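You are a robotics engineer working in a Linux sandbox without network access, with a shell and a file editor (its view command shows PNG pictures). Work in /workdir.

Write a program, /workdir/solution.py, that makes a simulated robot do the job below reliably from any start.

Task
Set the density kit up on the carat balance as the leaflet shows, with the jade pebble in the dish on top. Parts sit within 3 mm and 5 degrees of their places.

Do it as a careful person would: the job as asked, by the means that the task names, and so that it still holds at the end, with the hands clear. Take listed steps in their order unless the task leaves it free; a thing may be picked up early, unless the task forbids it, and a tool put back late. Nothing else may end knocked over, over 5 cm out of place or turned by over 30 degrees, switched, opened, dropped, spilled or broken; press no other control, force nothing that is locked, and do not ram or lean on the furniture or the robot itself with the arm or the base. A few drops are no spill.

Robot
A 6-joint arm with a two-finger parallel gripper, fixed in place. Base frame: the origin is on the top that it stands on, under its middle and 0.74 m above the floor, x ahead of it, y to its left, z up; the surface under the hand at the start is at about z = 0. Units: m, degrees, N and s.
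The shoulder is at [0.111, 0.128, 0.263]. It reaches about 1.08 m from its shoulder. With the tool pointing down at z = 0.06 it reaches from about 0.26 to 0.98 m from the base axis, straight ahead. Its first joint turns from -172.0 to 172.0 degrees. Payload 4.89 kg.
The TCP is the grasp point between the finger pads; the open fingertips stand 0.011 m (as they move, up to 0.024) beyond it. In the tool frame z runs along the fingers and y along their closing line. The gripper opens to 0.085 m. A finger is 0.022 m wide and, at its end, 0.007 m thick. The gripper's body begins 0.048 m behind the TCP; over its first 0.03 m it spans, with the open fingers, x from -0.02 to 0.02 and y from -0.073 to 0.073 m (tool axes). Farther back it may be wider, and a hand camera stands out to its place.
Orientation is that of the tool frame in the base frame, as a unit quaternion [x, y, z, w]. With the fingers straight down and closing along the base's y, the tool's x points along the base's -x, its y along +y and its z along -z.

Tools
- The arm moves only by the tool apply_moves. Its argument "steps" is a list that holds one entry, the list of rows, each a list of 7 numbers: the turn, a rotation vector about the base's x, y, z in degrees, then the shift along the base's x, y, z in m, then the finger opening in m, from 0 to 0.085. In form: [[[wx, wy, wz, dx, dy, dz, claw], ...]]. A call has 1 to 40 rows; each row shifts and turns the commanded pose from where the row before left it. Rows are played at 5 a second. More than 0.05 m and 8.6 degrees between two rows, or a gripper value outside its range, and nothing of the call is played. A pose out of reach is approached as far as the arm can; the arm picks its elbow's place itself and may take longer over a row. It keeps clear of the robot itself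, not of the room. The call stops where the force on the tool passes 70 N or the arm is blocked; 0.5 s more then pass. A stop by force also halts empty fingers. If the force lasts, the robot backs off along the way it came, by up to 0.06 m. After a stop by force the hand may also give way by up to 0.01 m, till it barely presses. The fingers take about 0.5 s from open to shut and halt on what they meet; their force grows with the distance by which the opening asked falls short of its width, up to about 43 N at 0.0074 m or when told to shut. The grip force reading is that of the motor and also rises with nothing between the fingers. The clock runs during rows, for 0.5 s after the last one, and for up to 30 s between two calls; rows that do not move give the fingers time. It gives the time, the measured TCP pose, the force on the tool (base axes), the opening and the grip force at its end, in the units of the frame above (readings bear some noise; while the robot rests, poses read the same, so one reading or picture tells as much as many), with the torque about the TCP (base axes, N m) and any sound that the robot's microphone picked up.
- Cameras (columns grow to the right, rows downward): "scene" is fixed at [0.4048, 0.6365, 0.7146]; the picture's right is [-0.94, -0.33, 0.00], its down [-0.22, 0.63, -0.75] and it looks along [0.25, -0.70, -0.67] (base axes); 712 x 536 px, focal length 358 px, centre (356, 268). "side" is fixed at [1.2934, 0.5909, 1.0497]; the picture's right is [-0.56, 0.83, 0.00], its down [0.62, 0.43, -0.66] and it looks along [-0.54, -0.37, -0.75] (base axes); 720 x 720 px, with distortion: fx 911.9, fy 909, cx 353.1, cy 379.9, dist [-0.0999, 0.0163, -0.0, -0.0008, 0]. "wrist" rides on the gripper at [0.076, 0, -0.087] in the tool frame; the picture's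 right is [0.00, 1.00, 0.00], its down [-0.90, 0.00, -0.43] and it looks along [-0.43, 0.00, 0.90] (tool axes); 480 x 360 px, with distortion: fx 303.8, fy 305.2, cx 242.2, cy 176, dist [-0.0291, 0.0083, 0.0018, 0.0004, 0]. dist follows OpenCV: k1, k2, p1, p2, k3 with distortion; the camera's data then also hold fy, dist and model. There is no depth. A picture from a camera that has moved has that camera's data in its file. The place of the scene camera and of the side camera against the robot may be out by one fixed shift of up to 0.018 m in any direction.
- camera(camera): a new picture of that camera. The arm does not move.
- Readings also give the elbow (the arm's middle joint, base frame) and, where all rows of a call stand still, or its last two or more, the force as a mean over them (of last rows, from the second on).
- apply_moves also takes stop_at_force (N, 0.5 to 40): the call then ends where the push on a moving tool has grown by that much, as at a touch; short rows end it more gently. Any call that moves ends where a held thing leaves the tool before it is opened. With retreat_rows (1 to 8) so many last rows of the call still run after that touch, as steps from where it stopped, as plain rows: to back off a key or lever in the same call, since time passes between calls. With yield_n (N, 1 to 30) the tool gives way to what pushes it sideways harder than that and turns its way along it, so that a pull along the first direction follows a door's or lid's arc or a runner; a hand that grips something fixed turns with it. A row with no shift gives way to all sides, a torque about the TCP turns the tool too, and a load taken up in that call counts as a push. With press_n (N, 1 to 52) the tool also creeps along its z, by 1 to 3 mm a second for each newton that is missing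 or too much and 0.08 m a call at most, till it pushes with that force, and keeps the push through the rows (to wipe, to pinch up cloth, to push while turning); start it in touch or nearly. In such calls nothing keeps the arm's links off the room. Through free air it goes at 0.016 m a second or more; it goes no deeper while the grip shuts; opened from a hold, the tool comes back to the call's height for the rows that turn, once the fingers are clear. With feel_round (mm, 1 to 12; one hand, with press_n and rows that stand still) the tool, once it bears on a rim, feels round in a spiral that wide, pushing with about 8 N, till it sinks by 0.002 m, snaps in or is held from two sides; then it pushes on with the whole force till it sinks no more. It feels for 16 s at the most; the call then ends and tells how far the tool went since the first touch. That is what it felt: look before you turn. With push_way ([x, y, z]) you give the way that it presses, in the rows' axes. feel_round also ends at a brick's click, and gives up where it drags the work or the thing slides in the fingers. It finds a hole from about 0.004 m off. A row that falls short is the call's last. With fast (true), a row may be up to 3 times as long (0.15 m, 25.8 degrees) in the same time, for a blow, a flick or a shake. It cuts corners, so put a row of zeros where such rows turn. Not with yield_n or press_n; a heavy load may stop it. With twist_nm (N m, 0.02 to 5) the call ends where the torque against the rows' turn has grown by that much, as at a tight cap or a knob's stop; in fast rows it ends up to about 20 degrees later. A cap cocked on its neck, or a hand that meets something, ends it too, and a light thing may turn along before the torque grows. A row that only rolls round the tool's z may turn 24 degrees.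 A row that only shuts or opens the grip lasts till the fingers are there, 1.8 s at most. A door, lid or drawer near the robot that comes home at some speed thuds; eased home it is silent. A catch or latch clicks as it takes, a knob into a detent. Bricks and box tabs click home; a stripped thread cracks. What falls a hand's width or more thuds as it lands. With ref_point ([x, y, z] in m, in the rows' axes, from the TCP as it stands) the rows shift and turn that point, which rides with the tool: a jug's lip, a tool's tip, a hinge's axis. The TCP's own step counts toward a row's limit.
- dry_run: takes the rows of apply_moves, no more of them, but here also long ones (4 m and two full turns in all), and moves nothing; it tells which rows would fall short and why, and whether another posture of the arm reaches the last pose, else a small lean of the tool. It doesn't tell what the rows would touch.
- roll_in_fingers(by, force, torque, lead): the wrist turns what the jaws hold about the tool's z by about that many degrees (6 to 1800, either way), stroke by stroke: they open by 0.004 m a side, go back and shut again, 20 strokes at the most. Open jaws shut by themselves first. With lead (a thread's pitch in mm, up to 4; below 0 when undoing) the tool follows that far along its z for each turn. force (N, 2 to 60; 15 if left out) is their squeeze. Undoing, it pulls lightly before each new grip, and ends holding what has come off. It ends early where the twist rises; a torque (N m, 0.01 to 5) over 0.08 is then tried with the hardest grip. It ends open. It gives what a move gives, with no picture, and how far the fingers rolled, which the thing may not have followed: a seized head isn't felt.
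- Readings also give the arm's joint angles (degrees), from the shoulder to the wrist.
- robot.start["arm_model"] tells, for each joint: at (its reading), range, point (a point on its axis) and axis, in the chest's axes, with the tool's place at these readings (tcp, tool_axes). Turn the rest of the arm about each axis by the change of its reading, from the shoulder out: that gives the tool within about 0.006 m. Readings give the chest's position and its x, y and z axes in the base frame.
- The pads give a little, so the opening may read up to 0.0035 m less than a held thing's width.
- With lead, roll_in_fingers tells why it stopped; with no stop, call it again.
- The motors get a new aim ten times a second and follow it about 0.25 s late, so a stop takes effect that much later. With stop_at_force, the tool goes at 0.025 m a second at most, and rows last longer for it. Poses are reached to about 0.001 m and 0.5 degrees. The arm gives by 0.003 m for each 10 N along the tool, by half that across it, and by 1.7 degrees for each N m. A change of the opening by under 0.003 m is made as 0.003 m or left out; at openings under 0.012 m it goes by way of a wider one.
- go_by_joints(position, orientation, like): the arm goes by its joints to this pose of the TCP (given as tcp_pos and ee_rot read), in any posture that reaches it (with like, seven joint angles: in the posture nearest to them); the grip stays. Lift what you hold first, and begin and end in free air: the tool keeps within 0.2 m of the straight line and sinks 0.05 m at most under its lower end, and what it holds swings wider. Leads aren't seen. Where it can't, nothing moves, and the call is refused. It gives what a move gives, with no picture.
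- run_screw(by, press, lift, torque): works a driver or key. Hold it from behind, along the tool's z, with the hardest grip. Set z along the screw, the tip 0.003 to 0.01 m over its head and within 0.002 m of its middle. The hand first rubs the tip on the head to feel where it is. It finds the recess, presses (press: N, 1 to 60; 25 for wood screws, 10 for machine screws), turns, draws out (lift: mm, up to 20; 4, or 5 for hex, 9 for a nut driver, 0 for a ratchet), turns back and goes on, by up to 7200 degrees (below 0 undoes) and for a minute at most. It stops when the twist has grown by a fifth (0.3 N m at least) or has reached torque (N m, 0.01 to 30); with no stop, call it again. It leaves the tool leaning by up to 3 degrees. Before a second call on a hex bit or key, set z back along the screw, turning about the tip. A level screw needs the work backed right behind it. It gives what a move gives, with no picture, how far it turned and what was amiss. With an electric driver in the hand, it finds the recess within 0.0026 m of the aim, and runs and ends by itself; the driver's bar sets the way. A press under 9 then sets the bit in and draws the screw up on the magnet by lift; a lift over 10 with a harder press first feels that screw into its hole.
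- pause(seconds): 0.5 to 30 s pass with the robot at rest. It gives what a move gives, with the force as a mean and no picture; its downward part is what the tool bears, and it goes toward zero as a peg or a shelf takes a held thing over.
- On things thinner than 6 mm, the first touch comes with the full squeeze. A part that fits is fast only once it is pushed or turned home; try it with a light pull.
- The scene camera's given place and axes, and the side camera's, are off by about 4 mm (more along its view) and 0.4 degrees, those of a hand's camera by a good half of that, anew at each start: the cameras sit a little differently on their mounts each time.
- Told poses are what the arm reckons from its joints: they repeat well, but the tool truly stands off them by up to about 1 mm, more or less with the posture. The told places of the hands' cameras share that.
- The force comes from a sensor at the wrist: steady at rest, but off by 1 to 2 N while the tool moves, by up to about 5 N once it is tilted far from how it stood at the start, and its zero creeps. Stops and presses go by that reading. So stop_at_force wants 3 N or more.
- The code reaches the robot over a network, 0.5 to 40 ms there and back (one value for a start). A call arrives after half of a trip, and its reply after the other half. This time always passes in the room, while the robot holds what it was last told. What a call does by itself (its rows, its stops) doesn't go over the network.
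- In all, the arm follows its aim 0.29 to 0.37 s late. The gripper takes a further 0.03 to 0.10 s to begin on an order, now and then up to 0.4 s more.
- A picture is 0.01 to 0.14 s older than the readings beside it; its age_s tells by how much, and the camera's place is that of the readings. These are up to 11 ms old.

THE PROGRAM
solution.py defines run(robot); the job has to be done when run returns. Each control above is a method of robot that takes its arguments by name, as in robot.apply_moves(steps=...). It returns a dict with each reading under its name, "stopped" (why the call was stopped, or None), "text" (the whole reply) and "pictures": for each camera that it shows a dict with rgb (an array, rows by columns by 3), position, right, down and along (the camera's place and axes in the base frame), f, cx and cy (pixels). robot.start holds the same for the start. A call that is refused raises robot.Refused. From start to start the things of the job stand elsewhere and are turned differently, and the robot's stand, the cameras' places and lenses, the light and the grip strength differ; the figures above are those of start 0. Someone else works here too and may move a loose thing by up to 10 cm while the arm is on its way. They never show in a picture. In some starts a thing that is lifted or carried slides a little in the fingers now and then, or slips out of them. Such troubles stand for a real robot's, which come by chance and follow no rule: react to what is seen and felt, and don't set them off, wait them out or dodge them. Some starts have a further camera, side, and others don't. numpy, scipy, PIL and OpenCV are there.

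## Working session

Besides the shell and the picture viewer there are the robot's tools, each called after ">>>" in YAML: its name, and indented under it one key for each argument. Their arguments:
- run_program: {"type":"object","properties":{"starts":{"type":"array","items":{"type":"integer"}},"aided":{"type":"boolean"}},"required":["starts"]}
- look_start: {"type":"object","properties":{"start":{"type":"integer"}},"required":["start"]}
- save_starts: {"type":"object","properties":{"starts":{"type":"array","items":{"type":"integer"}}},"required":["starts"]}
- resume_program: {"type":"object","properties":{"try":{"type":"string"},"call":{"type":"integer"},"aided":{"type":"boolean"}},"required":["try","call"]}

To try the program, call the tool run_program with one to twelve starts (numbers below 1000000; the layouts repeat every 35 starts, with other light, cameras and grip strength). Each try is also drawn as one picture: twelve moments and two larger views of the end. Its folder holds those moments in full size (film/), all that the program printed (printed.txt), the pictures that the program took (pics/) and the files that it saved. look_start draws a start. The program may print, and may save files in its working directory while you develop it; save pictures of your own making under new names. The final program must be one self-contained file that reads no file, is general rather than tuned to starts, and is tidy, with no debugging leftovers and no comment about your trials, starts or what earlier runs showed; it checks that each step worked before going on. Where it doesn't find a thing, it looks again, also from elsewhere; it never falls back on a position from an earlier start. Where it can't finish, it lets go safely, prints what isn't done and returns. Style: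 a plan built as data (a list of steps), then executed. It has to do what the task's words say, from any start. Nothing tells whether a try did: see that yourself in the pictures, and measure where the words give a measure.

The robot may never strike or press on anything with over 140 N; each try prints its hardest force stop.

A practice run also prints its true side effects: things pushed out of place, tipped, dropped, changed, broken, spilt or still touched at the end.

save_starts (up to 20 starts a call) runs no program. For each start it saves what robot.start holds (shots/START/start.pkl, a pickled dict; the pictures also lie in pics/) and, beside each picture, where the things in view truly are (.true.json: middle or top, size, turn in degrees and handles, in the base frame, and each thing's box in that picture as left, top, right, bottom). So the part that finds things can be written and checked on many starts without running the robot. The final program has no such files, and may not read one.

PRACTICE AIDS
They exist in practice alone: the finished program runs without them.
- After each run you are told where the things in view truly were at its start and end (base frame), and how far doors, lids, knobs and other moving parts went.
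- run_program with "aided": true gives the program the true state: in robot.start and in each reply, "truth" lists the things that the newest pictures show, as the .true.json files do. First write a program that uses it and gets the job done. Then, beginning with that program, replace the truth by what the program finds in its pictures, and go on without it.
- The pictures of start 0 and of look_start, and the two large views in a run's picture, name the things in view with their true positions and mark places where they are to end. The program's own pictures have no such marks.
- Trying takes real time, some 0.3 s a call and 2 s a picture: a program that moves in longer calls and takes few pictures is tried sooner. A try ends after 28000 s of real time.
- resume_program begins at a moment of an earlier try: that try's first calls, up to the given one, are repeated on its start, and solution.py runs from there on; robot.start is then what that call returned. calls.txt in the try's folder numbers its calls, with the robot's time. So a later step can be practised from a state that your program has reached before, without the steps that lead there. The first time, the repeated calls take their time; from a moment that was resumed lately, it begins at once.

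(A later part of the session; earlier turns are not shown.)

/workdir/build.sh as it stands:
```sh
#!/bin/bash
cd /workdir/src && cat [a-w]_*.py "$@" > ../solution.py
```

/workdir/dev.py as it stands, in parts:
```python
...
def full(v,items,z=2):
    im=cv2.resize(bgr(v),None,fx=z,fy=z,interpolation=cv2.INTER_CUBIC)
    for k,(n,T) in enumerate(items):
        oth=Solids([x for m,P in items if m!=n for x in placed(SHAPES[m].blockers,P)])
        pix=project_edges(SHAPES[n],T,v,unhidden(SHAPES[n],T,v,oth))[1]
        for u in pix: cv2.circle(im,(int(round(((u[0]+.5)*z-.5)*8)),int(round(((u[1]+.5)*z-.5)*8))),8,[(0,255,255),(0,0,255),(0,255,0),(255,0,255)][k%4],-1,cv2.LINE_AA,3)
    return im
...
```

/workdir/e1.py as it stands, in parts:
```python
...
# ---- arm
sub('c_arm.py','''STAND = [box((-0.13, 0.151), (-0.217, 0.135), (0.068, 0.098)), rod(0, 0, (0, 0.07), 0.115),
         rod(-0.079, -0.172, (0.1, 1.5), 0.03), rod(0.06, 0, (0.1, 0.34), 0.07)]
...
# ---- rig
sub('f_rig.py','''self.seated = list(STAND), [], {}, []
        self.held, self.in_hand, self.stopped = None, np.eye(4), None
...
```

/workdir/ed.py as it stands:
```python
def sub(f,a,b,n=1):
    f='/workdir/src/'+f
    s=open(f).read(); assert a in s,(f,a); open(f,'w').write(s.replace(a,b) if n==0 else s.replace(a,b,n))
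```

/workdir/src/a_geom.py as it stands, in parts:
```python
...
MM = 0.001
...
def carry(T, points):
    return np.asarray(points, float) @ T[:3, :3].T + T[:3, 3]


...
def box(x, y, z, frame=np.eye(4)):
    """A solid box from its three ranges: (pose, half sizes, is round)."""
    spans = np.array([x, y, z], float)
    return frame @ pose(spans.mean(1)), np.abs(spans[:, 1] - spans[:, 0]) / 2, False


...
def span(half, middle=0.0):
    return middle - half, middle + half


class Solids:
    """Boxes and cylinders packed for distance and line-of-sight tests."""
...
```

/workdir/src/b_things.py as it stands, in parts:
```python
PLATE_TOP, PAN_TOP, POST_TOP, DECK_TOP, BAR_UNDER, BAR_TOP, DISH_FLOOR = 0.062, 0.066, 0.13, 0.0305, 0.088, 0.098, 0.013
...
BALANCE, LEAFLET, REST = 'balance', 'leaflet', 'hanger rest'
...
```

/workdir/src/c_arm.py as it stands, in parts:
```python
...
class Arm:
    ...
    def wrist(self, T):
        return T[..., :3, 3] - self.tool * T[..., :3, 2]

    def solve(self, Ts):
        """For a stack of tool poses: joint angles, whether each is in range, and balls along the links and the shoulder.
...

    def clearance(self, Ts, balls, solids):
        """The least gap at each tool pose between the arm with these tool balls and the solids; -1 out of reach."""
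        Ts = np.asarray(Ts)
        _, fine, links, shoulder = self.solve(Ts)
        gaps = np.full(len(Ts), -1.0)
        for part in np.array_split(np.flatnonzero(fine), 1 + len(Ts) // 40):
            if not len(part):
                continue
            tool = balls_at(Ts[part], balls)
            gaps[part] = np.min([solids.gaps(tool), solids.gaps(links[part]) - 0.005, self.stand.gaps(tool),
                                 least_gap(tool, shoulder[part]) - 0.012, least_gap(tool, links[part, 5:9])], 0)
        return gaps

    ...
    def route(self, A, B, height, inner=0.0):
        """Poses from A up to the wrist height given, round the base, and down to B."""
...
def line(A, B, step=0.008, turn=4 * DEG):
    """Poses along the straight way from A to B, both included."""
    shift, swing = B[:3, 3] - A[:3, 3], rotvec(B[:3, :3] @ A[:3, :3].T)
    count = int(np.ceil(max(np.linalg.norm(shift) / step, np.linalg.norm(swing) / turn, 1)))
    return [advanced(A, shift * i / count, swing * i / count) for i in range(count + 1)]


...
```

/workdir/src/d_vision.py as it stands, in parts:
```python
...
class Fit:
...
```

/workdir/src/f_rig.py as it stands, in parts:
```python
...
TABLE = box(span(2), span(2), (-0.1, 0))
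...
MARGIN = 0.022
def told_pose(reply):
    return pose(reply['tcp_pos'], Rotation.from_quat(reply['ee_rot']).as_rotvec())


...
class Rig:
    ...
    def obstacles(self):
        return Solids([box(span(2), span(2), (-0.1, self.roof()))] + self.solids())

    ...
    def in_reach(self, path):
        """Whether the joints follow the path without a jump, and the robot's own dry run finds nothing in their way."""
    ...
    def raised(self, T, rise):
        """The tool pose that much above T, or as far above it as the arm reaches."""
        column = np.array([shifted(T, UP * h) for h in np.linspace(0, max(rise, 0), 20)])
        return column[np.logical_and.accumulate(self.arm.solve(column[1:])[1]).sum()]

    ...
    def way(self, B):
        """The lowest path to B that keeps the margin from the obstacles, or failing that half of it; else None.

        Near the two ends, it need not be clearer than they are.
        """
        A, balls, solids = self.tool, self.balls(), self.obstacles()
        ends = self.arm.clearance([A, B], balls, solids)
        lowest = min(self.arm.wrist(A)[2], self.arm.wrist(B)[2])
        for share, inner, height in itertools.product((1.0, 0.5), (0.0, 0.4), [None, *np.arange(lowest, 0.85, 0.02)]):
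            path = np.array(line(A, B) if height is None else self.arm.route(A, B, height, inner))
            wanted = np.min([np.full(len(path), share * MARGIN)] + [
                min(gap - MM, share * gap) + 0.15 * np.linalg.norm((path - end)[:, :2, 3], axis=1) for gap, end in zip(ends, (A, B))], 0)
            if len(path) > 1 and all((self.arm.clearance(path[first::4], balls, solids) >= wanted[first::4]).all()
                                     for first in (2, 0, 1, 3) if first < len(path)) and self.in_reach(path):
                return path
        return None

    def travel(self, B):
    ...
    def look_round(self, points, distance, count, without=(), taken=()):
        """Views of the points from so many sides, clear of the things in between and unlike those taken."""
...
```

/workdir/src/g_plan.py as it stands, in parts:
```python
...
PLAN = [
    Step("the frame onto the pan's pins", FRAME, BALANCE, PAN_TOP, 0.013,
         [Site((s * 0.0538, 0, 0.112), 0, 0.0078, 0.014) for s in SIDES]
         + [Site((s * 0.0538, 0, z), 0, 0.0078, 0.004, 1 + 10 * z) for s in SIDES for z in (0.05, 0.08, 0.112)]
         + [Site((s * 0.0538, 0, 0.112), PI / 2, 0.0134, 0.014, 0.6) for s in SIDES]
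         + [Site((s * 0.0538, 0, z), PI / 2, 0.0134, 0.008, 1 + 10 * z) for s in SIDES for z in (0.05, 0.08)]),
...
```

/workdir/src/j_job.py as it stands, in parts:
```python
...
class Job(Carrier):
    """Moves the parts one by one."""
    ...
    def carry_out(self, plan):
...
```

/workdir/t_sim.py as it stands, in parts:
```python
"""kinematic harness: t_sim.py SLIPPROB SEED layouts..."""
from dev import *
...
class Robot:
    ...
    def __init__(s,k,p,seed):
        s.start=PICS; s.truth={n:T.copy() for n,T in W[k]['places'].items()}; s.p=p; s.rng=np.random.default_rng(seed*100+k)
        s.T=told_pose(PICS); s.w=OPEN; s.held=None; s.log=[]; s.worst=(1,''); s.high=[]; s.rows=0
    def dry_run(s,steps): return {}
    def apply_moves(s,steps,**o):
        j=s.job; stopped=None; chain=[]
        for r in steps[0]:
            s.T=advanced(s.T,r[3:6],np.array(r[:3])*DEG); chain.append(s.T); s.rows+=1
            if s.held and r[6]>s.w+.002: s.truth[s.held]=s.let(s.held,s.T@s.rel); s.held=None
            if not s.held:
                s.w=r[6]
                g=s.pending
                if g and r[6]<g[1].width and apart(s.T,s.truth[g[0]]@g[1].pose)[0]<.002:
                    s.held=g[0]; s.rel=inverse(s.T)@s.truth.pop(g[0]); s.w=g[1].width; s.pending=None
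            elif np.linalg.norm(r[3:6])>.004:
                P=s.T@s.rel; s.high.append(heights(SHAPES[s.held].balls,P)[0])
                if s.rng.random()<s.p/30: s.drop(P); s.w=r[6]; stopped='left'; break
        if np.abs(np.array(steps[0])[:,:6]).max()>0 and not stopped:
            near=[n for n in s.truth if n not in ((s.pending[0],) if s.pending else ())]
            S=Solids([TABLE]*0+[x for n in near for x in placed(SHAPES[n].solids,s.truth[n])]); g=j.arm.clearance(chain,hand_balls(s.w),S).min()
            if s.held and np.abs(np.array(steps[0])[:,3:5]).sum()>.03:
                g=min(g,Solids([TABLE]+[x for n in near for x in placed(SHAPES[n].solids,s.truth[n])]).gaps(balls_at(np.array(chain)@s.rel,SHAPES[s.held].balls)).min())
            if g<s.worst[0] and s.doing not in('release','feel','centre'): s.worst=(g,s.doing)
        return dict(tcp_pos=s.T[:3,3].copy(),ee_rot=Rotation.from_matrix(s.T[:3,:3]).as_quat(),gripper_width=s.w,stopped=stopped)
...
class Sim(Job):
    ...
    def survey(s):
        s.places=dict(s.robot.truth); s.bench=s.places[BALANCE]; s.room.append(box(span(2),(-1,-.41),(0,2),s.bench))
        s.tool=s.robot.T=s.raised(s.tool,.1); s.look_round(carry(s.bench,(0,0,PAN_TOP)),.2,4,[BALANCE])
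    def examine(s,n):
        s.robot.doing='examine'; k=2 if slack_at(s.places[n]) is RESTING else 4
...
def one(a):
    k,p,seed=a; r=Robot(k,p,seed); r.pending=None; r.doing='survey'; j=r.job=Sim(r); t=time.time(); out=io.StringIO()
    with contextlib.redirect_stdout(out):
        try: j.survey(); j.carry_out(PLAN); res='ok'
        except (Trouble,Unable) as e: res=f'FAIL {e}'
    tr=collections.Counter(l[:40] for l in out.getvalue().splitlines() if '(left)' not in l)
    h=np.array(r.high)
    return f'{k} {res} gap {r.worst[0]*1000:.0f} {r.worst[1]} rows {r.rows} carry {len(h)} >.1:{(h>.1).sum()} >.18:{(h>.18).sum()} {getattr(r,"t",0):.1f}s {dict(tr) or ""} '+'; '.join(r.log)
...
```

View /workdir/runs/030_start25/film.png

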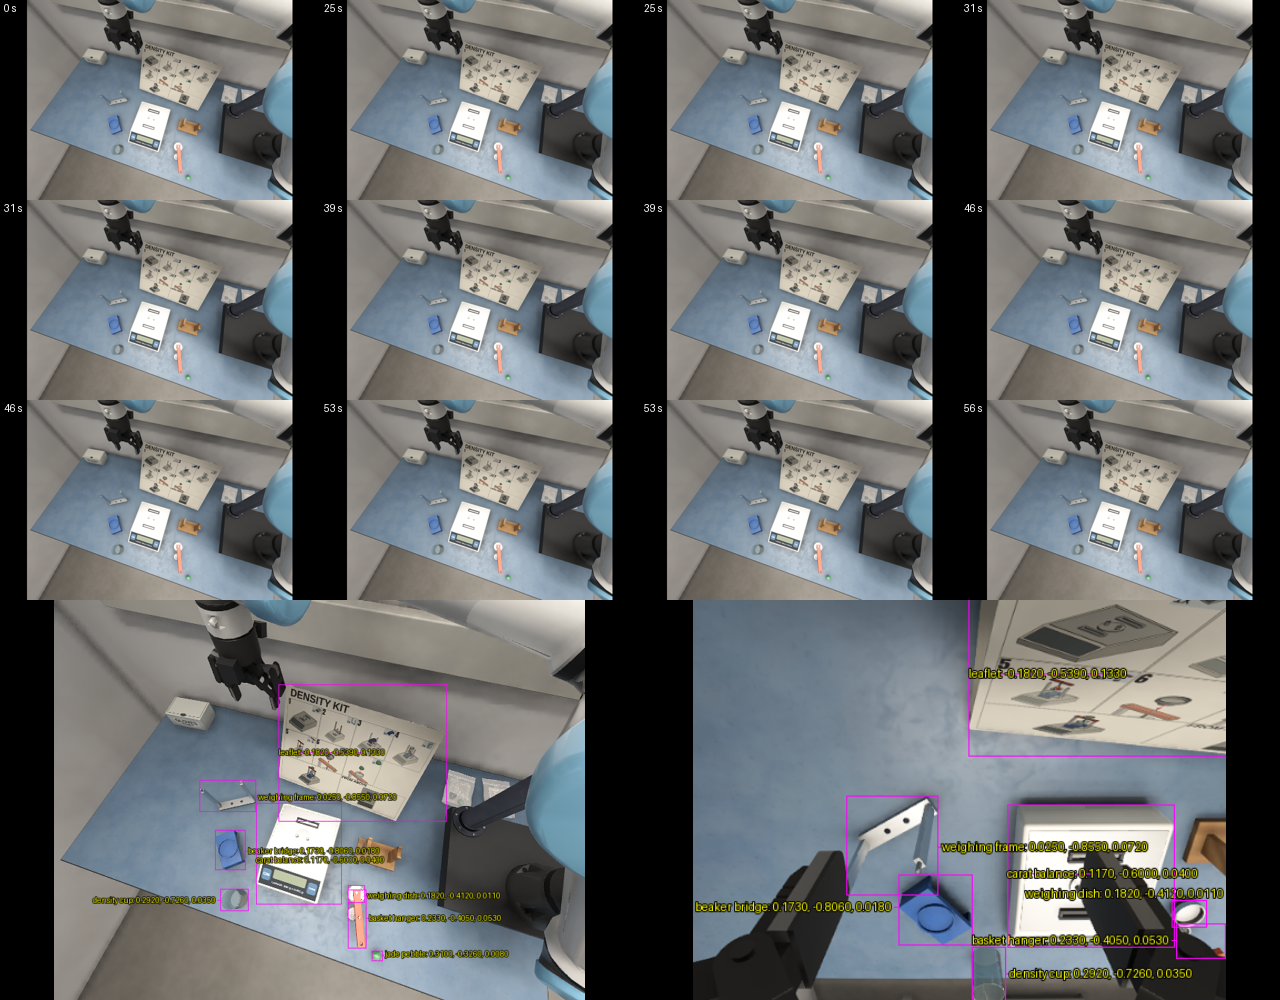

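```bash
cd /workdir && cp -r src old/src_f && python - <<'E'
from ed import sub
sub('c_arm.py','''    def clearance(self, Ts, balls, solids):
        """The least gap at each tool pose between the arm with these tool balls and the solids; -1 out of reach."""
        Ts = np.asarray(Ts)
        _, fine, links, shoulder = self.solve(Ts)
        gaps = np.full(len(Ts), -1.0)
        for part in np.array_split(np.flatnonzero(fine), 1 + len(Ts) // 40):
''','''    def clearance(self, Ts, balls, solids, excused=False):
        """The least gap at each tool pose between the arm with these tool balls and the solids.

        It is -1 where the pose is out of range, unless that is excused there.
        """
        Ts = np.asarray(Ts)
        _, fine, links, shoulder = self.solve(Ts)
        gaps = np.full(len(Ts), -1.0)
        for part in np.array_split(np.flatnonzero(fine | excused), 1 + len(Ts) // 40):
''')
sub('f_rig.py','''        Near the two ends, it need not be clearer than they are.
        """
        A, balls, solids = self.tool, self.balls(), self.obstacles()
        ends = self.arm.clearance([A, B], balls, solids)
        lowest = min(self.arm.wrist(A)[2], self.arm.wrist(B)[2])
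        for share, inner, height in itertools.product((1.0, 0.5), (0.0, 0.4), [None, *np.arange(lowest, 0.85, 0.02)]):
            path = np.array(line(A, B) if height is None else self.arm.route(A, B, height, inner))
            wanted = np.min([np.full(len(path), share * MARGIN)] + [
                min(gap - MM, share * gap) + 0.15 * np.linalg.norm((path - end)[:, :2, 3], axis=1) for gap, end in zip(ends, (A, B))], 0)
            if len(path) > 1 and all((self.arm.clearance(path[first::4], balls, solids) >= wanted[first::4]).all()
                                     for first in (2, 0, 1, 3) if first < len(path)) and self.in_reach(path):
                return path
        return None
''','''        Near the two ends, it need not be clearer than they are, and it may lead out of a cramped posture.
        """
        A, balls, solids = self.tool, self.balls(), self.obstacles()
        ends = self.arm.clearance([A, B], balls, solids, excused=True)
        lowest = min(self.arm.wrist(A)[2], self.arm.wrist(B)[2])
        for share, inner, height in itertools.product((1.0, 0.5), (0.0, 0.4), [None, *np.arange(lowest, 0.85, 0.02)]):
            path = np.array(line(A, B) if height is None else self.arm.route(A, B, height, inner))
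            from_ends = [np.linalg.norm((path - end)[:, :2, 3], axis=1) for end in (A, B)]
            wanted = np.min([min(gap - MM, share * gap) + 0.15 * far for gap, far in zip(ends, from_ends)], 0)
            wanted = np.minimum(wanted, share * MARGIN)
            fine = self.arm.solve(path)[1]
            leaving = ~np.logical_or.accumulate(fine) & (np.linalg.norm((path - A)[:, :3, 3], axis=1) < 0.15)
            if len(path) > 1 and fine[-1] and (fine | leaving).all() and all(
                    (self.arm.clearance(path[first::4], balls, solids, excused=True) >= wanted[first::4]).all()
                    for first in (2, 0, 1, 3) if first < len(path)) and self.in_reach(path):
                return path
        return None
''')
E
grep -n "clearance(" src/*.py | cut -c1-170; python - <<'E'
import pickle
W=pickle.load(open('/workdir/worlds.pkl','rb')); print(type(W), W[25].keys())
E
```

```text
src/c_arm.py:106:    def clearance(self, Ts, balls, solids, excused=False):
src/f_rig.py:127:        ends = self.arm.clearance([A, B], balls, solids, excused=True)
src/f_rig.py:137:                    (self.arm.clearance(path[first::4], balls, solids, excused=True) >= wanted[first::4]).all()
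src/f_rig.py:176:        merit[self.arm.clearance(stack, self.balls(), self.obstacles()) < 0.02] = -np.inf
src/i_pick.py:85:        if SHAPES[name].gap(hand) < 0.0015 or (gap := self.arm.clearance(poses, grip.hand, solids).min()) < 0.0015:
src/i_ride.py:68:            if index == 0 or self.arm.clearance(line(gates[index], B), self.balls(), solids).min() > 0.005:
src/i_ride.py:100:        room = self.arm.clearance(Ts, self.balls()[::3], Solids(back + self.things(set(self.places) - {LEAFLET})))
src/i_ride.py:112:            tight = self.arm.clearance(path, self.balls(), solids) < 0.005
src/j_job.py:106:        if self.arm.clearance(line(self.tool, goal), self.grasp.hand, Solids([TABLE] + self.solids())).min() < -0.002:
src/j_job.py:179:            gap = self.arm.clearance(line(T, backed(T)) + line(backed(T), self.overhead(backed(T))), hand_balls(opening), solids).min()
src/j_job.py:237:        back, up = (self.arm.clearance(line(self.tool, B)[1:], self.balls(), solids).min() for B in ends)
src/x_collect.py:22:            if arm.clearance(path,balls,W).min()>0.012: break
src/x_collect.py:37:        if arm.clearance([B],hand_balls(OPEN),W)[0]<0.014: return
src/x_dish.py:20:            if rig.arm.clearance([T],rig.balls(),rig.obstacles())[0]<0.012: continue
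src/x_dry.py:12:        gap = arm.clearance([B], hand_balls(OPEN), Solids(STAND + [TABLE]))[0]
src/x_dry.py:16:            if arm.clearance(np.array(path[:-8]), hand_balls(OPEN), Solids(STAND + [TABLE])).min() > 0.015: break
<class 'dict'> dict_keys(['start', 'places', 'src'])
```

```bash
cd /workdir && python - <<'E'
s=open('t_sim.py').read()
s=s.replace("s.start=PICS; s.truth","s.start=pickle.load(open(f'shots/{k if k!=7 else 42}/start.pkl','rb')); s.truth").replace("s.T=told_pose(PICS)","s.T=told_pose(s.start)")
s=s.replace('''        s.places=dict(s.robot.truth); s.bench=s.places[BALANCE]; s.room.append(box(span(2),(-1,-.41),(0,2),s.bench))
        s.tool=s.robot.T=s.raised(s.tool,.1); s.look_round(carry(s.bench,(0,0,PAN_TOP)),.2,4,[BALANCE])
''','''        import dev; B=s.robot.truth[BALANCE]; dev.spot_balance=lambda v:[(1,B)]; dev.fit=lambda sh,T,*a,**k: Fit(T,1,3); dev.View=lambda p: None
        Job.survey(s)
    def shows_balance(s,views,T):
        if len(views)<3: s.robot.log.append(f'FEW balance views {len(views)}')
        s.bench=s.places[BALANCE]=T; s.room.append(box(span(2),(-1,-.41),(0,2),s.bench)); return True
    def table_sweep(s,views):
        if len(views)<9: s.robot.log.append(f'FEW table views {len(views)}')
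    def sight(s,n,*a,**k): return [Fit(s.robot.truth[n],1,3)]
    def refresh(s,*a): pass
''')
s=s.replace("S=Solids([TABLE]*0+[x","S=Solids([box(span(2),(-1,-.435),(0,2),s.truth[BALANCE])]+[x")
s=s.replace("try: j.survey(); j.carry_out(PLAN); res='ok'","try: j.survey(); os.environ.get('S') or j.carry_out(PLAN); res='ok'")
open('t_sim.py','w').write(s)
E
OMP_NUM_THREADS=1 S=1 timeout 550 python t_sim.py 0 1
```

```text
0 ok gap 34 survey rows 211 carry 0 >.1:0 >.18:0 0.0s  
1 ok gap 55 survey rows 209 carry 0 >.1:0 >.18:0 0.0s  
2 ok gap 22 survey rows 227 carry 0 >.1:0 >.18:0 0.0s  
3 ok gap 46 survey rows 220 carry 0 >.1:0 >.18:0 0.0s  
4 ok gap 56 survey rows 216 carry 0 >.1:0 >.18:0 0.0s  
5 ok gap 34 survey rows 222 carry 0 >.1:0 >.18:0 0.0s  
6 ok gap 66 survey rows 217 carry 0 >.1:0 >.18:0 0.0s  
7 ok gap 68 survey rows 215 carry 0 >.1:0 >.18:0 0.0s  
8 ok gap 68 survey rows 215 carry 0 >.1:0 >.18:0 0.0s  
9 ok gap 31 survey rows 236 carry 0 >.1:0 >.18:0 0.0s  
10 ok gap 55 survey rows 216 carry 0 >.1:0 >.18:0 0.0s  
11 ok gap 31 survey rows 222 carry 0 >.1:0 >.18:0 0.0s  
12 ok gap 31 survey rows 231 carry 0 >.1:0 >.18:0 0.0s  
13 ok gap 57 survey rows 211 carry 0 >.1:0 >.18:0 0.0s  
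14 ok gap 32 survey rows 230 carry 0 >.1:0 >.18:0 0.0s  
15 ok gap 61 survey rows 220 carry 0 >.1:0 >.18:0 0.0s  
16 ok gap 53 survey rows 217 carry 0 >.1:0 >.18:0 0.0s  
17 ok gap 28 survey rows 223 carry 0 >.1:0 >.18:0 0.0s  
18 ok gap 25 survey rows 232 carry 0 >.1:0 >.18:0 0.0s  
19 ok gap 23 survey rows 229 carry 0 >.1:0 >.18:0 0.0s  
20 ok gap 68 survey rows 210 carry 0 >.1:0 >.18:0 0.0s  
21 ok gap 31 survey rows 233 carry 0 >.1:0 >.18:0 0.0s  
22 ok gap 32 survey rows 228 carry 0 >.1:0 >.18:0 0.0s  
23 ok gap 66 survey rows 220 carry 0 >.1:0 >.18:0 0.0s  
24 ok gap 68 survey rows 211 carry 0 >.1:0 >.18:0 0.0s  
25 ok gap -1000 survey rows 212 carry 0 >.1:0 >.18:0 0.0s  
26 ok gap 30 survey rows 234 carry 0 >.1:0 >.18:0 0.0s  
27 ok gap 31 survey rows 223 carry 0 >.1:0 >.18:0 0.0s  
28 ok gap 44 survey rows 227 carry 0 >.1:0 >.18:0 0.0s  
29 ok gap 40 survey rows 213 carry 0 >.1:0 >.18:0 0.0s  
30 ok gap 52 survey rows 212 carry 0 >.1:0 >.18:0 0.0s  
31 ok gap 34 survey rows 237 carry 0 >.1:0 >.18:0 0.0s  
32 ok gap 35 survey rows 227 carry 0 >.1:0 >.18:0 0.0s  
33 ok gap 40 survey rows 205 carry 0 >.1:0 >.18:0 0.0s  
34 ok gap 51 survey rows 233 carry 0 >.1:0 >.18:0 0.0s  
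```

```bash
cd /workdir && sed -i 's/g=j.arm.clearance(chain,hand_balls(s.w),S).min()/g=j.arm.clearance(chain,hand_balls(s.w),S,True).min()/' t_sim.py && ./build.sh x_debug.py
```

```text
(no output)
```

>>> run_program:
  starts: [235,210,211,212,213,214,215,216,218,219,220,221]

```text
start 235: the program ran to its end; ended at 576 s after 339 calls; force stops 0; side effects: none; picture: runs/031_start235/film.png
truly, at the start (base frame, m): weighing frame middle [0.025, -0.855, 0.072], turned 121.0 degrees; beaker bridge middle [0.173, -0.806, 0.018], turned 129.0 degrees; density cup middle [0.292, -0.726, 0.035], turned 58.0 degrees; basket hanger middle [0.233, -0.405, 0.053], turned 19.0 degrees; weighing dish middle [0.182, -0.412, 0.011], turned 15.0 degrees; jade pebble middle [0.31, -0.326, 0.008], turned 104.0 degrees; hanger rest middle [0.055, -0.38, 0.056], turned 90.0 degrees; carat balance middle [0.117, -0.6, 0.04], turned 90.0 degrees
truly, at the end (base frame, m): weighing frame middle [0.085, -0.6, 0.138], turned 90.0 degrees; beaker bridge middle [0.085, -0.6, 0.08], turned 90.0 degrees; density cup middle [0.085, -0.6, 0.128], turned 33.0 degrees; basket hanger middle [0.085, -0.6, 0.162], turned 90.0 degrees; weighing dish middle [0.086, -0.6, 0.218], turned 8.0 degrees; jade pebble middle [0.086, -0.6, 0.228], turned 113.0 degrees; carat balance middle [0.117, -0.6, 0.04], turned 90.0 degrees; hanger rest middle [0.055, -0.38, 0.056], turned 90.0 degrees; leaflet middle [-0.182, -0.539, 0.133], turned 85.0 degrees
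The density kit is set up, with the pebble in the dish.

start 210: the program ran to its end; ended at 759 s after 430 calls; force stops 0; side effects: none; picture: runs/031_start210/film.png
truly, at the start (base frame, m): weighing frame middle [0.807, -0.066, 0.072], turned 159.0 degrees; beaker bridge middle [0.806, 0.062, 0.018], turned -136.0 degrees; density cup middle [0.878, 0.182, 0.035], turned -30.0 degrees; basket hanger middle [0.324, 0.176, 0.053], turned 61.0 degrees; weighing dish middle [0.419, 0.089, 0.011], turned 36.0 degrees; jade pebble middle [0.26, -0.017, 0.008], turned -126.0 degrees; carat balance middle [0.6, 0.017, 0.04], turned 180.0 degrees; leaflet middle [0.522, -0.23, 0.133], turned -176.0 degrees; hanger rest middle [0.38, -0.045, 0.056], turned 180.0 degrees
truly, at the end (base frame, m): weighing frame middle [0.6, -0.015, 0.138], turned 180.0 degrees; beaker bridge middle [0.6, -0.015, 0.08], turned 180.0 degrees; density cup middle [0.601, -0.015, 0.128], turned -53.0 degrees; basket hanger middle [0.599, -0.014, 0.162], turned 0.0 degrees; weighing dish middle [0.6, -0.014, 0.218], turned 26.0 degrees; jade pebble middle [0.599, -0.015, 0.228], turned -171.0 degrees; leaflet middle [0.522, -0.23, 0.133], turned -176.0 degrees; carat balance middle [0.6, 0.018, 0.04], turned 180.0 degrees; hanger rest middle [0.38, -0.045, 0.056], turned 180.0 degrees
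the bridge can't be seen in the same place any more; trying again
The density kit is set up, with the pebble in the dish.

start 211: the program ran to its end; ended at 559 s after 339 calls; force stops 0; side effects: none; picture: runs/031_start211/film.png
truly, at the start (base frame, m): weighing frame middle [0.841, -0.093, 0.072], turned 178.0 degrees; beaker bridge middle [0.782, 0.017, 0.018], turned 73.0 degrees; density cup middle [0.918, 0.003, 0.035], turned -14.0 degrees; basket hanger middle [0.423, 0.123, 0.053], turned -25.0 degrees; weighing dish middle [0.404, 0.031, 0.011], turned 42.0 degrees; jade pebble middle [0.309, 0.104, 0.008], turned 177.0 degrees; carat balance middle [0.6, -0.033, 0.04], turned 180.0 degrees; hanger rest middle [0.38, -0.095, 0.056], turned 180.0 degrees; leaflet middle [0.697, -0.316, 0.133], turned 177.0 degrees
truly, at the end (base frame, m): weighing frame middle [0.6, -0.065, 0.138], turned 180.0 degrees; beaker bridge middle [0.599, -0.065, 0.082], turned 0.0 degrees; density cup middle [0.596, -0.065, 0.13], turned -30.0 degrees; basket hanger middle [0.601, -0.065, 0.162], turned 0.0 degrees; weighing dish middle [0.601, -0.065, 0.218], turned 36.0 degrees; jade pebble middle [0.601, -0.066, 0.228], turned 174.0 degrees; carat balance middle [0.6, -0.033, 0.04], turned 180.0 degrees; leaflet middle [0.697, -0.316, 0.133], turned 177.0 degrees; hanger rest middle [0.38, -0.095, 0.056], turned 180.0 degrees
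the arm stopped on its way (stopped in row 9: the held thing left the tool; the commanded pose is now the measured one); trying again
[17|44] event frame slipped [ 0.726 -0.081  0.072]
The density kit is set up, with the pebble in the dish.

start 212: the program ran to its end; ended at 581 s after 339 calls; force stops 0; side effects: none; picture: runs/031_start212/film.png
truly, at the start (base frame, m): weighing frame middle [0.692, -0.012, 0.072], turned -141.0 degrees; beaker bridge middle [0.894, -0.199, 0.018], turned 93.0 degrees; density cup middle [0.789, -0.059, 0.035], turned -84.0 degrees; basket hanger middle [0.282, 0.098, 0.053], turned -89.0 degrees; weighing dish middle [0.367, 0.158, 0.011], turned 4.0 degrees; jade pebble middle [0.265, 0.125, 0.008], turned -142.0 degrees; carat balance middle [0.5, -0.033, 0.04], turned 180.0 degrees; hanger rest middle [0.28, -0.095, 0.056], turned 180.0 degrees; leaflet middle [0.413, -0.279, 0.133], turned -180.0 degrees
truly, at the end (base frame, m): weighing frame middle [0.5, -0.065, 0.138], turned 180.0 degrees; beaker bridge middle [0.5, -0.065, 0.08], turned 0.0 degrees; density cup middle [0.5, -0.065, 0.128], turned -92.0 degrees; basket hanger middle [0.5, -0.065, 0.162], turned 179.0 degrees; weighing dish middle [0.501, -0.066, 0.218], turned -28.0 degrees; jade pebble middle [0.499, -0.065, 0.228], turned 179.0 degrees; carat balance middle [0.5, -0.033, 0.04], turned 180.0 degrees; hanger rest middle [0.28, -0.095, 0.056], turned 180.0 degrees; leaflet middle [0.413, -0.279, 0.133], turned -180.0 degrees
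The density kit is set up, with the pebble in the dish.

start 213: the program ran to its end; ended at 542 s after 331 calls; force stops 0; side effects: none; picture: runs/031_start213/film.png
truly, at the start (base frame, m): weighing frame middle [0.783, -0.136, 0.072], turned -177.0 degrees; beaker bridge middle [0.82, 0.02, 0.018], turned 43.0 degrees; density cup middle [0.964, -0.176, 0.035], turned 126.0 degrees; basket hanger middle [0.414, -0.169, 0.053], turned 116.0 degrees; weighing dish middle [0.448, 0.027, 0.011], turned 87.0 degrees; jade pebble middle [0.433, 0.107, 0.008], turned 174.0 degrees; leaflet middle [0.527, -0.359, 0.133], turned -179.0 degrees; hanger rest middle [0.371, -0.084, 0.056], turned 171.0 degrees; carat balance middle [0.6, -0.033, 0.04], turned 180.0 degrees
truly, at the end (base frame, m): weighing frame middle [0.6, -0.065, 0.138], turned -179.0 degrees; beaker bridge middle [0.6, -0.065, 0.08], turned 0.0 degrees; density cup middle [0.6, -0.065, 0.128], turned 122.0 degrees; basket hanger middle [0.6, -0.064, 0.162], turned -179.0 degrees; weighing dish middle [0.6, -0.064, 0.218], turned 85.0 degrees; jade pebble middle [0.599, -0.063, 0.228], turned 168.0 degrees; carat balance middle [0.6, -0.032, 0.04], turned -180.0 degrees; leaflet middle [0.527, -0.359, 0.133], turned -179.0 degrees; hanger rest middle [0.371, -0.084, 0.056], turned 171.0 degrees
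The density kit is set up, with the pebble in the dish.

start 214: the program ran to its end; ended at 542 s after 319 calls; force stops 0; side effects: none; picture: runs/031_start214/film.png
truly, at the start (base frame, m): weighing frame middle [0.845, -0.087, 0.072], turned -167.0 degrees; beaker bridge middle [0.785, 0.01, 0.018], turned 109.0 degrees; density cup middle [0.894, 0.11, 0.035], turned -98.0 degrees; basket hanger middle [0.326, -0.18, 0.053], turned -20.0 degrees; weighing dish middle [0.31, 0.127, 0.011], turned -142.0 degrees; jade pebble middle [0.352, 0.034, 0.008], turned -127.0 degrees
truly, at the end (base frame, m): weighing frame middle [0.6, -0.065, 0.138], turned -180.0 degrees; beaker bridge middle [0.6, -0.065, 0.08], turned 180.0 degrees; density cup middle [0.601, -0.065, 0.128], turned -109.0 degrees; basket hanger middle [0.601, -0.065, 0.162], turned 0.0 degrees; weighing dish middle [0.601, -0.065, 0.218], turned -163.0 degrees; jade pebble middle [0.6, -0.065, 0.228], turned -136.0 degrees; carat balance middle [0.6, -0.033, 0.04], turned -180.0 degrees; leaflet middle [0.703, -0.321, 0.133], turned -164.0 degrees; hanger rest middle [0.303, -0.097, 0.056], turned -155.0 degrees
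The density kit is set up, with the pebble in the dish.

start 215: the program ran to its end; ended at 713 s after 435 calls; force stops 0; side effects: none; picture: runs/031_start215/film.png
truly, at the start (base frame, m): weighing frame middle [0.799, 0.071, 0.072], turned 175.0 degrees; beaker bridge middle [0.943, 0.084, 0.018], turned -127.0 degrees; density cup middle [0.811, -0.049, 0.035], turned 87.0 degrees; basket hanger middle [0.428, -0.127, 0.053], turned 164.0 degrees; weighing dish middle [0.655, 0.203, 0.011], turned -104.0 degrees; jade pebble middle [0.279, -0.048, 0.008], turned -117.0 degrees
truly, at the end (base frame, m): weighing frame middle [0.6, -0.015, 0.138], turned -180.0 degrees; beaker bridge middle [0.6, -0.015, 0.08], turned -180.0 degrees; density cup middle [0.6, -0.014, 0.128], turned 89.0 degrees; basket hanger middle [0.6, -0.014, 0.162], turned -180.0 degrees; weighing dish middle [0.6, -0.014, 0.218], turned -174.0 degrees; jade pebble middle [0.599, -0.015, 0.228], turned -59.0 degrees; carat balance middle [0.6, 0.017, 0.04], turned 180.0 degrees; hanger rest middle [0.38, -0.045, 0.056], turned 180.0 degrees; leaflet middle [0.54, -0.32, 0.133], turned -178.0 degrees
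the cup can't be seen in the same place any more; trying again
the arm stopped on its way (stopped in row 7: the held thing left the tool; the commanded pose is now the measured one); trying again
[76|216] event dish slipped [0.634 0.124 0.066]
The density kit is set up, with the pebble in the dish.

start 216: the program ran to its end; ended at 567 s after 331 calls; force stops 0; side effects: none; picture: runs/031_start216/film.png
truly, at the start (base frame, m): weighing frame middle [0.788, -0.056, 0.072], turned -161.0 degrees; beaker bridge middle [0.799, 0.11, 0.018], turned -123.0 degrees; density cup middle [0.927, 0.106, 0.035], turned 57.0 degrees; basket hanger middle [0.386, -0.011, 0.053], turned -163.0 degrees; weighing dish middle [0.431, 0.024, 0.011], turned 7.0 degrees; jade pebble middle [0.314, 0.189, 0.008], turned -171.0 degrees; carat balance middle [0.6, 0.017, 0.04], turned 180.0 degrees; hanger rest middle [0.39, -0.075, 0.056], turned 178.0 degrees; leaflet middle [0.676, -0.277, 0.133], turned -180.0 degrees
truly, at the end (base frame, m): weighing frame middle [0.6, -0.015, 0.138], turned 180.0 degrees; beaker bridge middle [0.6, -0.015, 0.08], turned 180.0 degrees; density cup middle [0.6, -0.015, 0.128], turned 35.0 degrees; basket hanger middle [0.6, -0.015, 0.162], turned 180.0 degrees; weighing dish middle [0.6, -0.015, 0.218], turned -6.0 degrees; jade pebble middle [0.6, -0.014, 0.228], turned 148.0 degrees; carat balance middle [0.6, 0.018, 0.04], turned -180.0 degrees; leaflet middle [0.676, -0.277, 0.133], turned -180.0 degrees; hanger rest middle [0.39, -0.075, 0.056], turned 178.0 degrees
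The density kit is set up, with the pebble in the dish.

start 218: the program ran to its end; ended at 579 s after 331 calls; force stops 0; side effects: none; picture: runs/031_start218/film.png
truly, at the start (base frame, m): weighing frame middle [0.213, -0.808, 0.072], turned 97.0 degrees; beaker bridge middle [0.009, -0.911, 0.018], turned -87.0 degrees; density cup middle [0.126, -0.89, 0.035], turned 170.0 degrees; basket hanger middle [0.14, -0.425, 0.053], turned -176.0 degrees; weighing dish middle [0.335, -0.24, 0.011], turned 5.0 degrees; jade pebble middle [0.355, -0.355, 0.008], turned 157.0 degrees
truly, at the end (base frame, m): weighing frame middle [0.134, -0.55, 0.138], turned 89.0 degrees; beaker bridge middle [0.135, -0.55, 0.08], turned -90.0 degrees; density cup middle [0.134, -0.55, 0.128], turned 168.0 degrees; basket hanger middle [0.135, -0.55, 0.162], turned -91.0 degrees; weighing dish middle [0.134, -0.551, 0.218], turned -34.0 degrees; jade pebble middle [0.134, -0.55, 0.228], turned 129.0 degrees; carat balance middle [0.167, -0.55, 0.04], turned 90.0 degrees; leaflet middle [-0.12, -0.492, 0.133], turned 92.0 degrees; hanger rest middle [0.104, -0.33, 0.056], turned 90.0 degrees
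The density kit is set up, with the pebble in the dish.

start 219: the program ran to its end; ended at 579 s after 332 calls; force stops 0; side effects: none; picture: runs/031_start219/film.png
truly, at the start (base frame, m): weighing frame middle [0.785, 0.002, 0.072], turned 179.0 degrees; beaker bridge middle [0.99, 0.166, 0.018], turned 47.0 degrees; density cup middle [0.729, 0.199, 0.035], turned -19.0 degrees; basket hanger middle [0.508, 0.233, 0.053], turned 171.0 degrees; weighing dish middle [0.362, 0.128, 0.011], turned 96.0 degrees; jade pebble middle [0.275, 0.118, 0.008], turned -177.0 degrees; leaflet middle [0.466, -0.218, 0.133], turned 168.0 degrees; hanger rest middle [0.33, 0.005, 0.056], turned 180.0 degrees; carat balance middle [0.55, 0.067, 0.04], turned 180.0 degrees
truly, at the end (base frame, m): weighing frame middle [0.55, 0.035, 0.138], turned -180.0 degrees; beaker bridge middle [0.55, 0.035, 0.08], turned 0.0 degrees; density cup middle [0.55, 0.035, 0.128], turned -37.0 degrees; basket hanger middle [0.55, 0.036, 0.162], turned -180.0 degrees; weighing dish middle [0.549, 0.036, 0.218], turned 87.0 degrees; jade pebble middle [0.55, 0.036, 0.228], turned 177.0 degrees; carat balance middle [0.55, 0.068, 0.04], turned 180.0 degrees; hanger rest middle [0.33, 0.005, 0.056], turned 180.0 degrees; leaflet middle [0.466, -0.218, 0.133], turned 168.0 degrees
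The density kit is set up, with the pebble in the dish.

start 220: the program ran to its end; ended at 627 s after 378 calls; force stops 0; side effects: none; picture: runs/031_start220/film.png
truly, at the start (base frame, m): weighing frame middle [0.717, -0.082, 0.072], turned -169.0 degrees; beaker bridge middle [0.668, 0.21, 0.018], turned 43.0 degrees; density cup middle [0.805, 0.232, 0.035], turned 69.0 degrees; basket hanger middle [0.28, 0.22, 0.053], turned 146.0 degrees; weighing dish middle [0.22, 0.239, 0.011], turned -73.0 degrees; jade pebble middle [0.269, 0.188, 0.008], turned -115.0 degrees; leaflet middle [0.419, -0.257, 0.133], turned 177.0 degrees; hanger rest middle [0.28, 0.005, 0.056], turned 180.0 degrees; carat balance middle [0.5, 0.067, 0.04], turned 180.0 degrees; sample bag middle [0.055, -0.287, 0.01], turned 174.0 degrees
truly, at the end (base frame, m): weighing frame middle [0.5, 0.035, 0.138], turned 180.0 degrees; beaker bridge middle [0.5, 0.035, 0.08], turned 0.0 degrees; density cup middle [0.5, 0.036, 0.128], turned 58.0 degrees; basket hanger middle [0.501, 0.035, 0.162], turned 180.0 degrees; weighing dish middle [0.5, 0.035, 0.218], turned -121.0 degrees; jade pebble middle [0.499, 0.035, 0.228], turned -144.0 degrees; carat balance middle [0.5, 0.068, 0.04], turned -180.0 degrees; hanger rest middle [0.28, 0.005, 0.056], turned 180.0 degrees; leaflet middle [0.419, -0.257, 0.133], turned 177.0 degrees
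the arm stopped on its way (stopped in row 11: the held thing left the tool; the commanded pose is now the measured one); trying again
[64|190] event dish slipped [0.22  0.239 0.015]
The density kit is set up, with the pebble in the dish.

start 221: the program ran to its end; ended at 548 s after 324 calls; force stops 0; side effects: none; picture: runs/031_start221/film.png
truly, at the start (base frame, m): weighing frame middle [0.777, -0.056, 0.072], turned 150.0 degrees; beaker bridge middle [0.73, 0.084, 0.018], turned 144.0 degrees; density cup middle [0.775, -0.23, 0.035], turned -77.0 degrees; basket hanger middle [0.342, -0.233, 0.053], turned -153.0 degrees; weighing dish middle [0.459, 0.09, 0.011], turned 38.0 degrees; jade pebble middle [0.294, -0.006, 0.008], turned -150.0 degrees; carat balance middle [0.55, -0.083, 0.04], turned 180.0 degrees; leaflet middle [0.517, -0.405, 0.133], turned 177.0 degrees; hanger rest middle [0.33, -0.145, 0.056], turned 180.0 degrees
truly, at the end (base frame, m): weighing frame middle [0.55, -0.115, 0.138], turned -180.0 degrees; beaker bridge middle [0.55, -0.115, 0.08], turned -180.0 degrees; density cup middle [0.551, -0.116, 0.128], turned -72.0 degrees; basket hanger middle [0.55, -0.115, 0.162], turned -180.0 degrees; weighing dish middle [0.55, -0.115, 0.218], turned -5.0 degrees; jade pebble middle [0.55, -0.115, 0.228], turned -158.0 degrees; carat balance middle [0.55, -0.083, 0.04], turned -180.0 degrees; leaflet middle [0.517, -0.405, 0.133], turned 177.0 degrees; hanger rest middle [0.33, -0.145, 0.056], turned 180.0 degrees
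The density kit is set up, with the pebble in the dish.
```

```bash
cd /workdir && cat runs/031_start211/notes.txt | sed -n '14,80p' | cut -c1-170
```

```text
[16|40] gripped frame w0.008 claw0.0000 f40.7 F[0.1, 0.4, 1.1]
[17|42] in hand frame s0.86 n0.5 c1.0 d[-0.1 -0.3  0. ] r[-0.1  0.1  0.1]
[17|42] way frame low [16, 16, 69, 72, 89, 89, 97, 99]
[17|43] trouble frame 
[17|44] event frame slipped [ 0.726 -0.081  0.072]
[21|54] seek frame s0.82 n2.8 c1.0 [770.9 -85.6  -0.5] y-1.9 t0.0
[23|58] locate frame s0.77 n1.4 c1.0 d[0.1 0.2 0.1] r[-0.   0.  -0.2]
[23|58] chosen frame at [ 54.  -0. 123.] w0.0078 o0.034 lean 0 cost 0.0 
[24|61] hover frame s0.75 n0.7 c1.0 d[ 0.2 -0.2  0. ] r[0.  0.  0.3]
[25|63] hover frame s0.78 n0.7 c1.0 d[ 0.3 -0.2  0. ] r[0.  0.  0.2]
[25|66] gripped frame w0.008 claw0.0000 f41.0 F[-0.7, -0.4, 1.6]
[26|68] in hand frame s0.89 n0.5 c1.0 d[-0.4 -0.4  0. ] r[ 0.1 -0.1 -0.1]
[26|68] way frame low [65, 72, 89, 89, 96, 99]
[27|71] in hand frame s0.83 n0.5 c1.0 d[-0.4 -0.5  0. ] r[ 0.1 -0.  -0. ]
[27|71] target balance s0.78 n0.6 c1.0 d[-0.3 -0.   0. ] r[ 0.   0.  -0.1]
[28|73] in hand frame s0.85 n0.5 c1.0 d[-0.4 -0.5  0. ] r[ 0.1 -0.1 -0. ]
[29|75] in hand frame s0.84 n0.5 c1.0 d[-0.5 -0.5  0. ] r[ 0.1 -0.1 -0. ]
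[29|75] target balance s0.77 n0.6 c1.0 d[ 0.2  0.3 -0. ] r[-0.  0.  0.]
[29|78] aligned frame d[ 0.4 -0.3 16.3] r[-0.2  0.2  0. ] F[-1.27, 0.49, -0.61] None
[29|79] lowered frame d[ 0.3 -0.4 -0. ] r[-0.2  0.2  0. ] F[-0.48, -0.17, 1.35] None
[30|80] in hand frame s0.86 n0.5 c1.0 d[-0.5 -0.5  0. ] r[ 0.1 -0.1 -0. ]
[33|90] seated frame s0.79 n2.0 c1.0 [600.2 -65.4  65.8] y-0.1 t0.1 [0.  0.4 0. ]
[35|94] locate bridge s0.65 n1.4 c0.9 d[ 0.1 -0.5  0.4] r[ 0.   0.  -0.3]
[35|94] chosen bridge at [ 0. 35. 35.] w0.0576 o0.084 lean 0 cost 0.0 
[36|97] hover bridge s0.73 n0.6 c0.9 d[ 0.2  0.7 -0. ] r[0.  0.  0.2]
[37|99] hover bridge s0.71 n0.6 c0.9 d[ 0. -0.  0.] r[-0.   0.   0.1]
[37|101] gripped bridge w0.058 claw0.0496 f40.0 F[-0.9, 0.4, 1.1]
[38|103] in hand bridge s0.70 n0.4 c0.9 d[ 0.2 -0.  -0.4] r[ 0.   0.4 -0.1]
[38|103] in hand? bridge s0.72 n0.4 c0.9 d[ 0.3 -0.  -0.5] r[ 0.   0.4 -0.3]
[38|103] way bridge low [23, 72, 72, 72, 82, 91, 92]
[39|106] in hand bridge s0.70 n0.4 c0.8 d[ 0.2 -0.  -0.3] r[-0.   0.4 -0. ]
[39|106] in hand? bridge s0.71 n0.4 c0.8 d[ 0.3  0.  -0.5] r[-0.1  0.5 -0.2]
[39|106] target balance s0.81 n0.2 c1.0 d[-0.2  0.2 -0. ] r[-0. -0.  0.]
[40|108] in hand bridge s0.70 n0.4 c0.8 d[ 0.2 -0.  -0.4] r[-0.   0.4 -0. ]
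[40|108] in hand? bridge s0.71 n0.4 c0.8 d[ 0.4  0.1 -0.5] r[-0.2  0.6 -0.2]
[41|110] in hand bridge s0.67 n0.4 c0.8 d[ 0.2 -0.  -0.3] r[-0.   0.4 -0. ]
[41|110] in hand? bridge s0.70 n0.4 c0.8 d[ 0.8  0.  -0.7] r[-0.1  0.7 -0.3]
[41|110] target balance s0.77 n0.3 c1.0 d[-0.1  0.4 -0. ] r[-0. -0.  0.]
[41|110] aligned bridge d[ 0.2 -0.1  8.8] r[-0.  -0.1  0.2] F[-0.62, 0.41, -0.05] None
[41|111] lowered bridge d[0.1 0.1 0.7] r[-0.1  0.4  0.1] F[-1.23, 0.65, 3.73] None
[42|112] in hand bridge s0.70 n0.4 c0.8 d[-0.4 -0.1 -1.9] r[-0.  -1.5 -0. ]
[42|112] in hand? bridge s0.72 n0.4 c0.8 d[-0.3  0.  -2. ] r[-0.2 -1.5 -0.3]
[45|122] seated bridge s0.63 n2.0 c0.9 [600.2 -65.6  63.9] y0.3 t3.7 [1.1 2.6 3.7]
[47|126] locate cup s0.77 n2.2 c1.0 d[ 0.3 -0.  -0.2] r[0. 0. 1.]
[47|126] chosen cup at [ 0.  0. 65.] w0.051 o0.077 lean 0 cost 0.0 
[48|129] hover cup s0.76 n1.1 c1.0 d[ 0.2  0.2 -0. ] r[-0. -0. -0.]
[49|131] hover cup s0.75 n1.1 c1.0 d[-0.   0.2 -0. ] r[-0.  0. -0.]
[49|134] gripped cup w0.0508 claw0.0480 f18.6 F[-1.1, 0.2, 0.5]
[50|136] in hand cup s0.76 n0.7 c1.0 d[-0.1 -0.2  0. ] r[-0. -0. -0.]
[50|136] in hand? cup s0.76 n0.7 c1.0 d[-0.4 -0.2  0.2] r[ 0.  -0.1 -0. ]
[50|136] way cup low [16, 16, 16, 16, 16, 16, 57, 73, 107, 112, 118, 119]
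[51|138] in hand cup s0.79 n0.7 c1.0 d[-0.1 -0.2  0. ] r[0. 0. 0.]
[51|138] target bridge s0.64 n0.4 c0.8 d[0.  0.3 0. ] r[-0.  -0.   0.1]
[52|140] in hand cup s0.81 n0.7 c1.0 d[-0.1 -0.2  0. ] r[0. 0. 0.]
[53|142] in hand cup s0.81 n0.6 c1.0 d[-0.1 -0.3  0. ] r[0. 0. 0.]
[53|142] target bridge s0.63 n0.3 c0.8 d[-0.   0.1 -0. ] r[-0.   0.   0.1]
[53|143] aligned cup d[0.2 0.3 8.1] r[-0.2 -0.  -0. ] F[-1.0, 0.28, 0.29] None
[53|144] lowered cup d[ 0.1 -0.   0.9] r[-0.2 -0.  -0. ] F[-0.21, 0.13, 0.44] None
[54|145] in hand cup s0.80 n0.6 c1.0 d[-0.1 -0.3  0. ] r[0. 0. 0.]
[57|155] seated cup s0.73 n3.3 c1.0 [598.4 -65.   95.2] y-14.6 t4.8 [0.7 0.3 1.1]
[59|159] locate hanger s0.83 n1.5 c0.9 d[ 0.   0.5 -0.2] r[ 0.  -0.  -0.2]
[59|159] chosen hanger at [  0.   0. 109.] w0.018 o0.044 lean 0 cost 0.0 
[60|162] hover hanger s0.84 n0.5 c0.9 d[-0.2  0.2 -0. ] r[0.  0.  0.1]
[61|164] hover hanger s0.83 n0.5 c0.9 d[-0.5 -0.1 -0. ] r[ 0.  -0.   0.1]
[61|169] gripped hanger w0.018 claw0.0100 f27.7 F[-0.6, -0.1, 0.9]
[62|171] in hand hanger s0.80 n0.2 c0.7 d[ 0.2 -0.1  0. ] r[-0.   0.  -0.1]
[62|171] way hanger low [16, 16, 53, 72, 120, 176, 178, 180]
```

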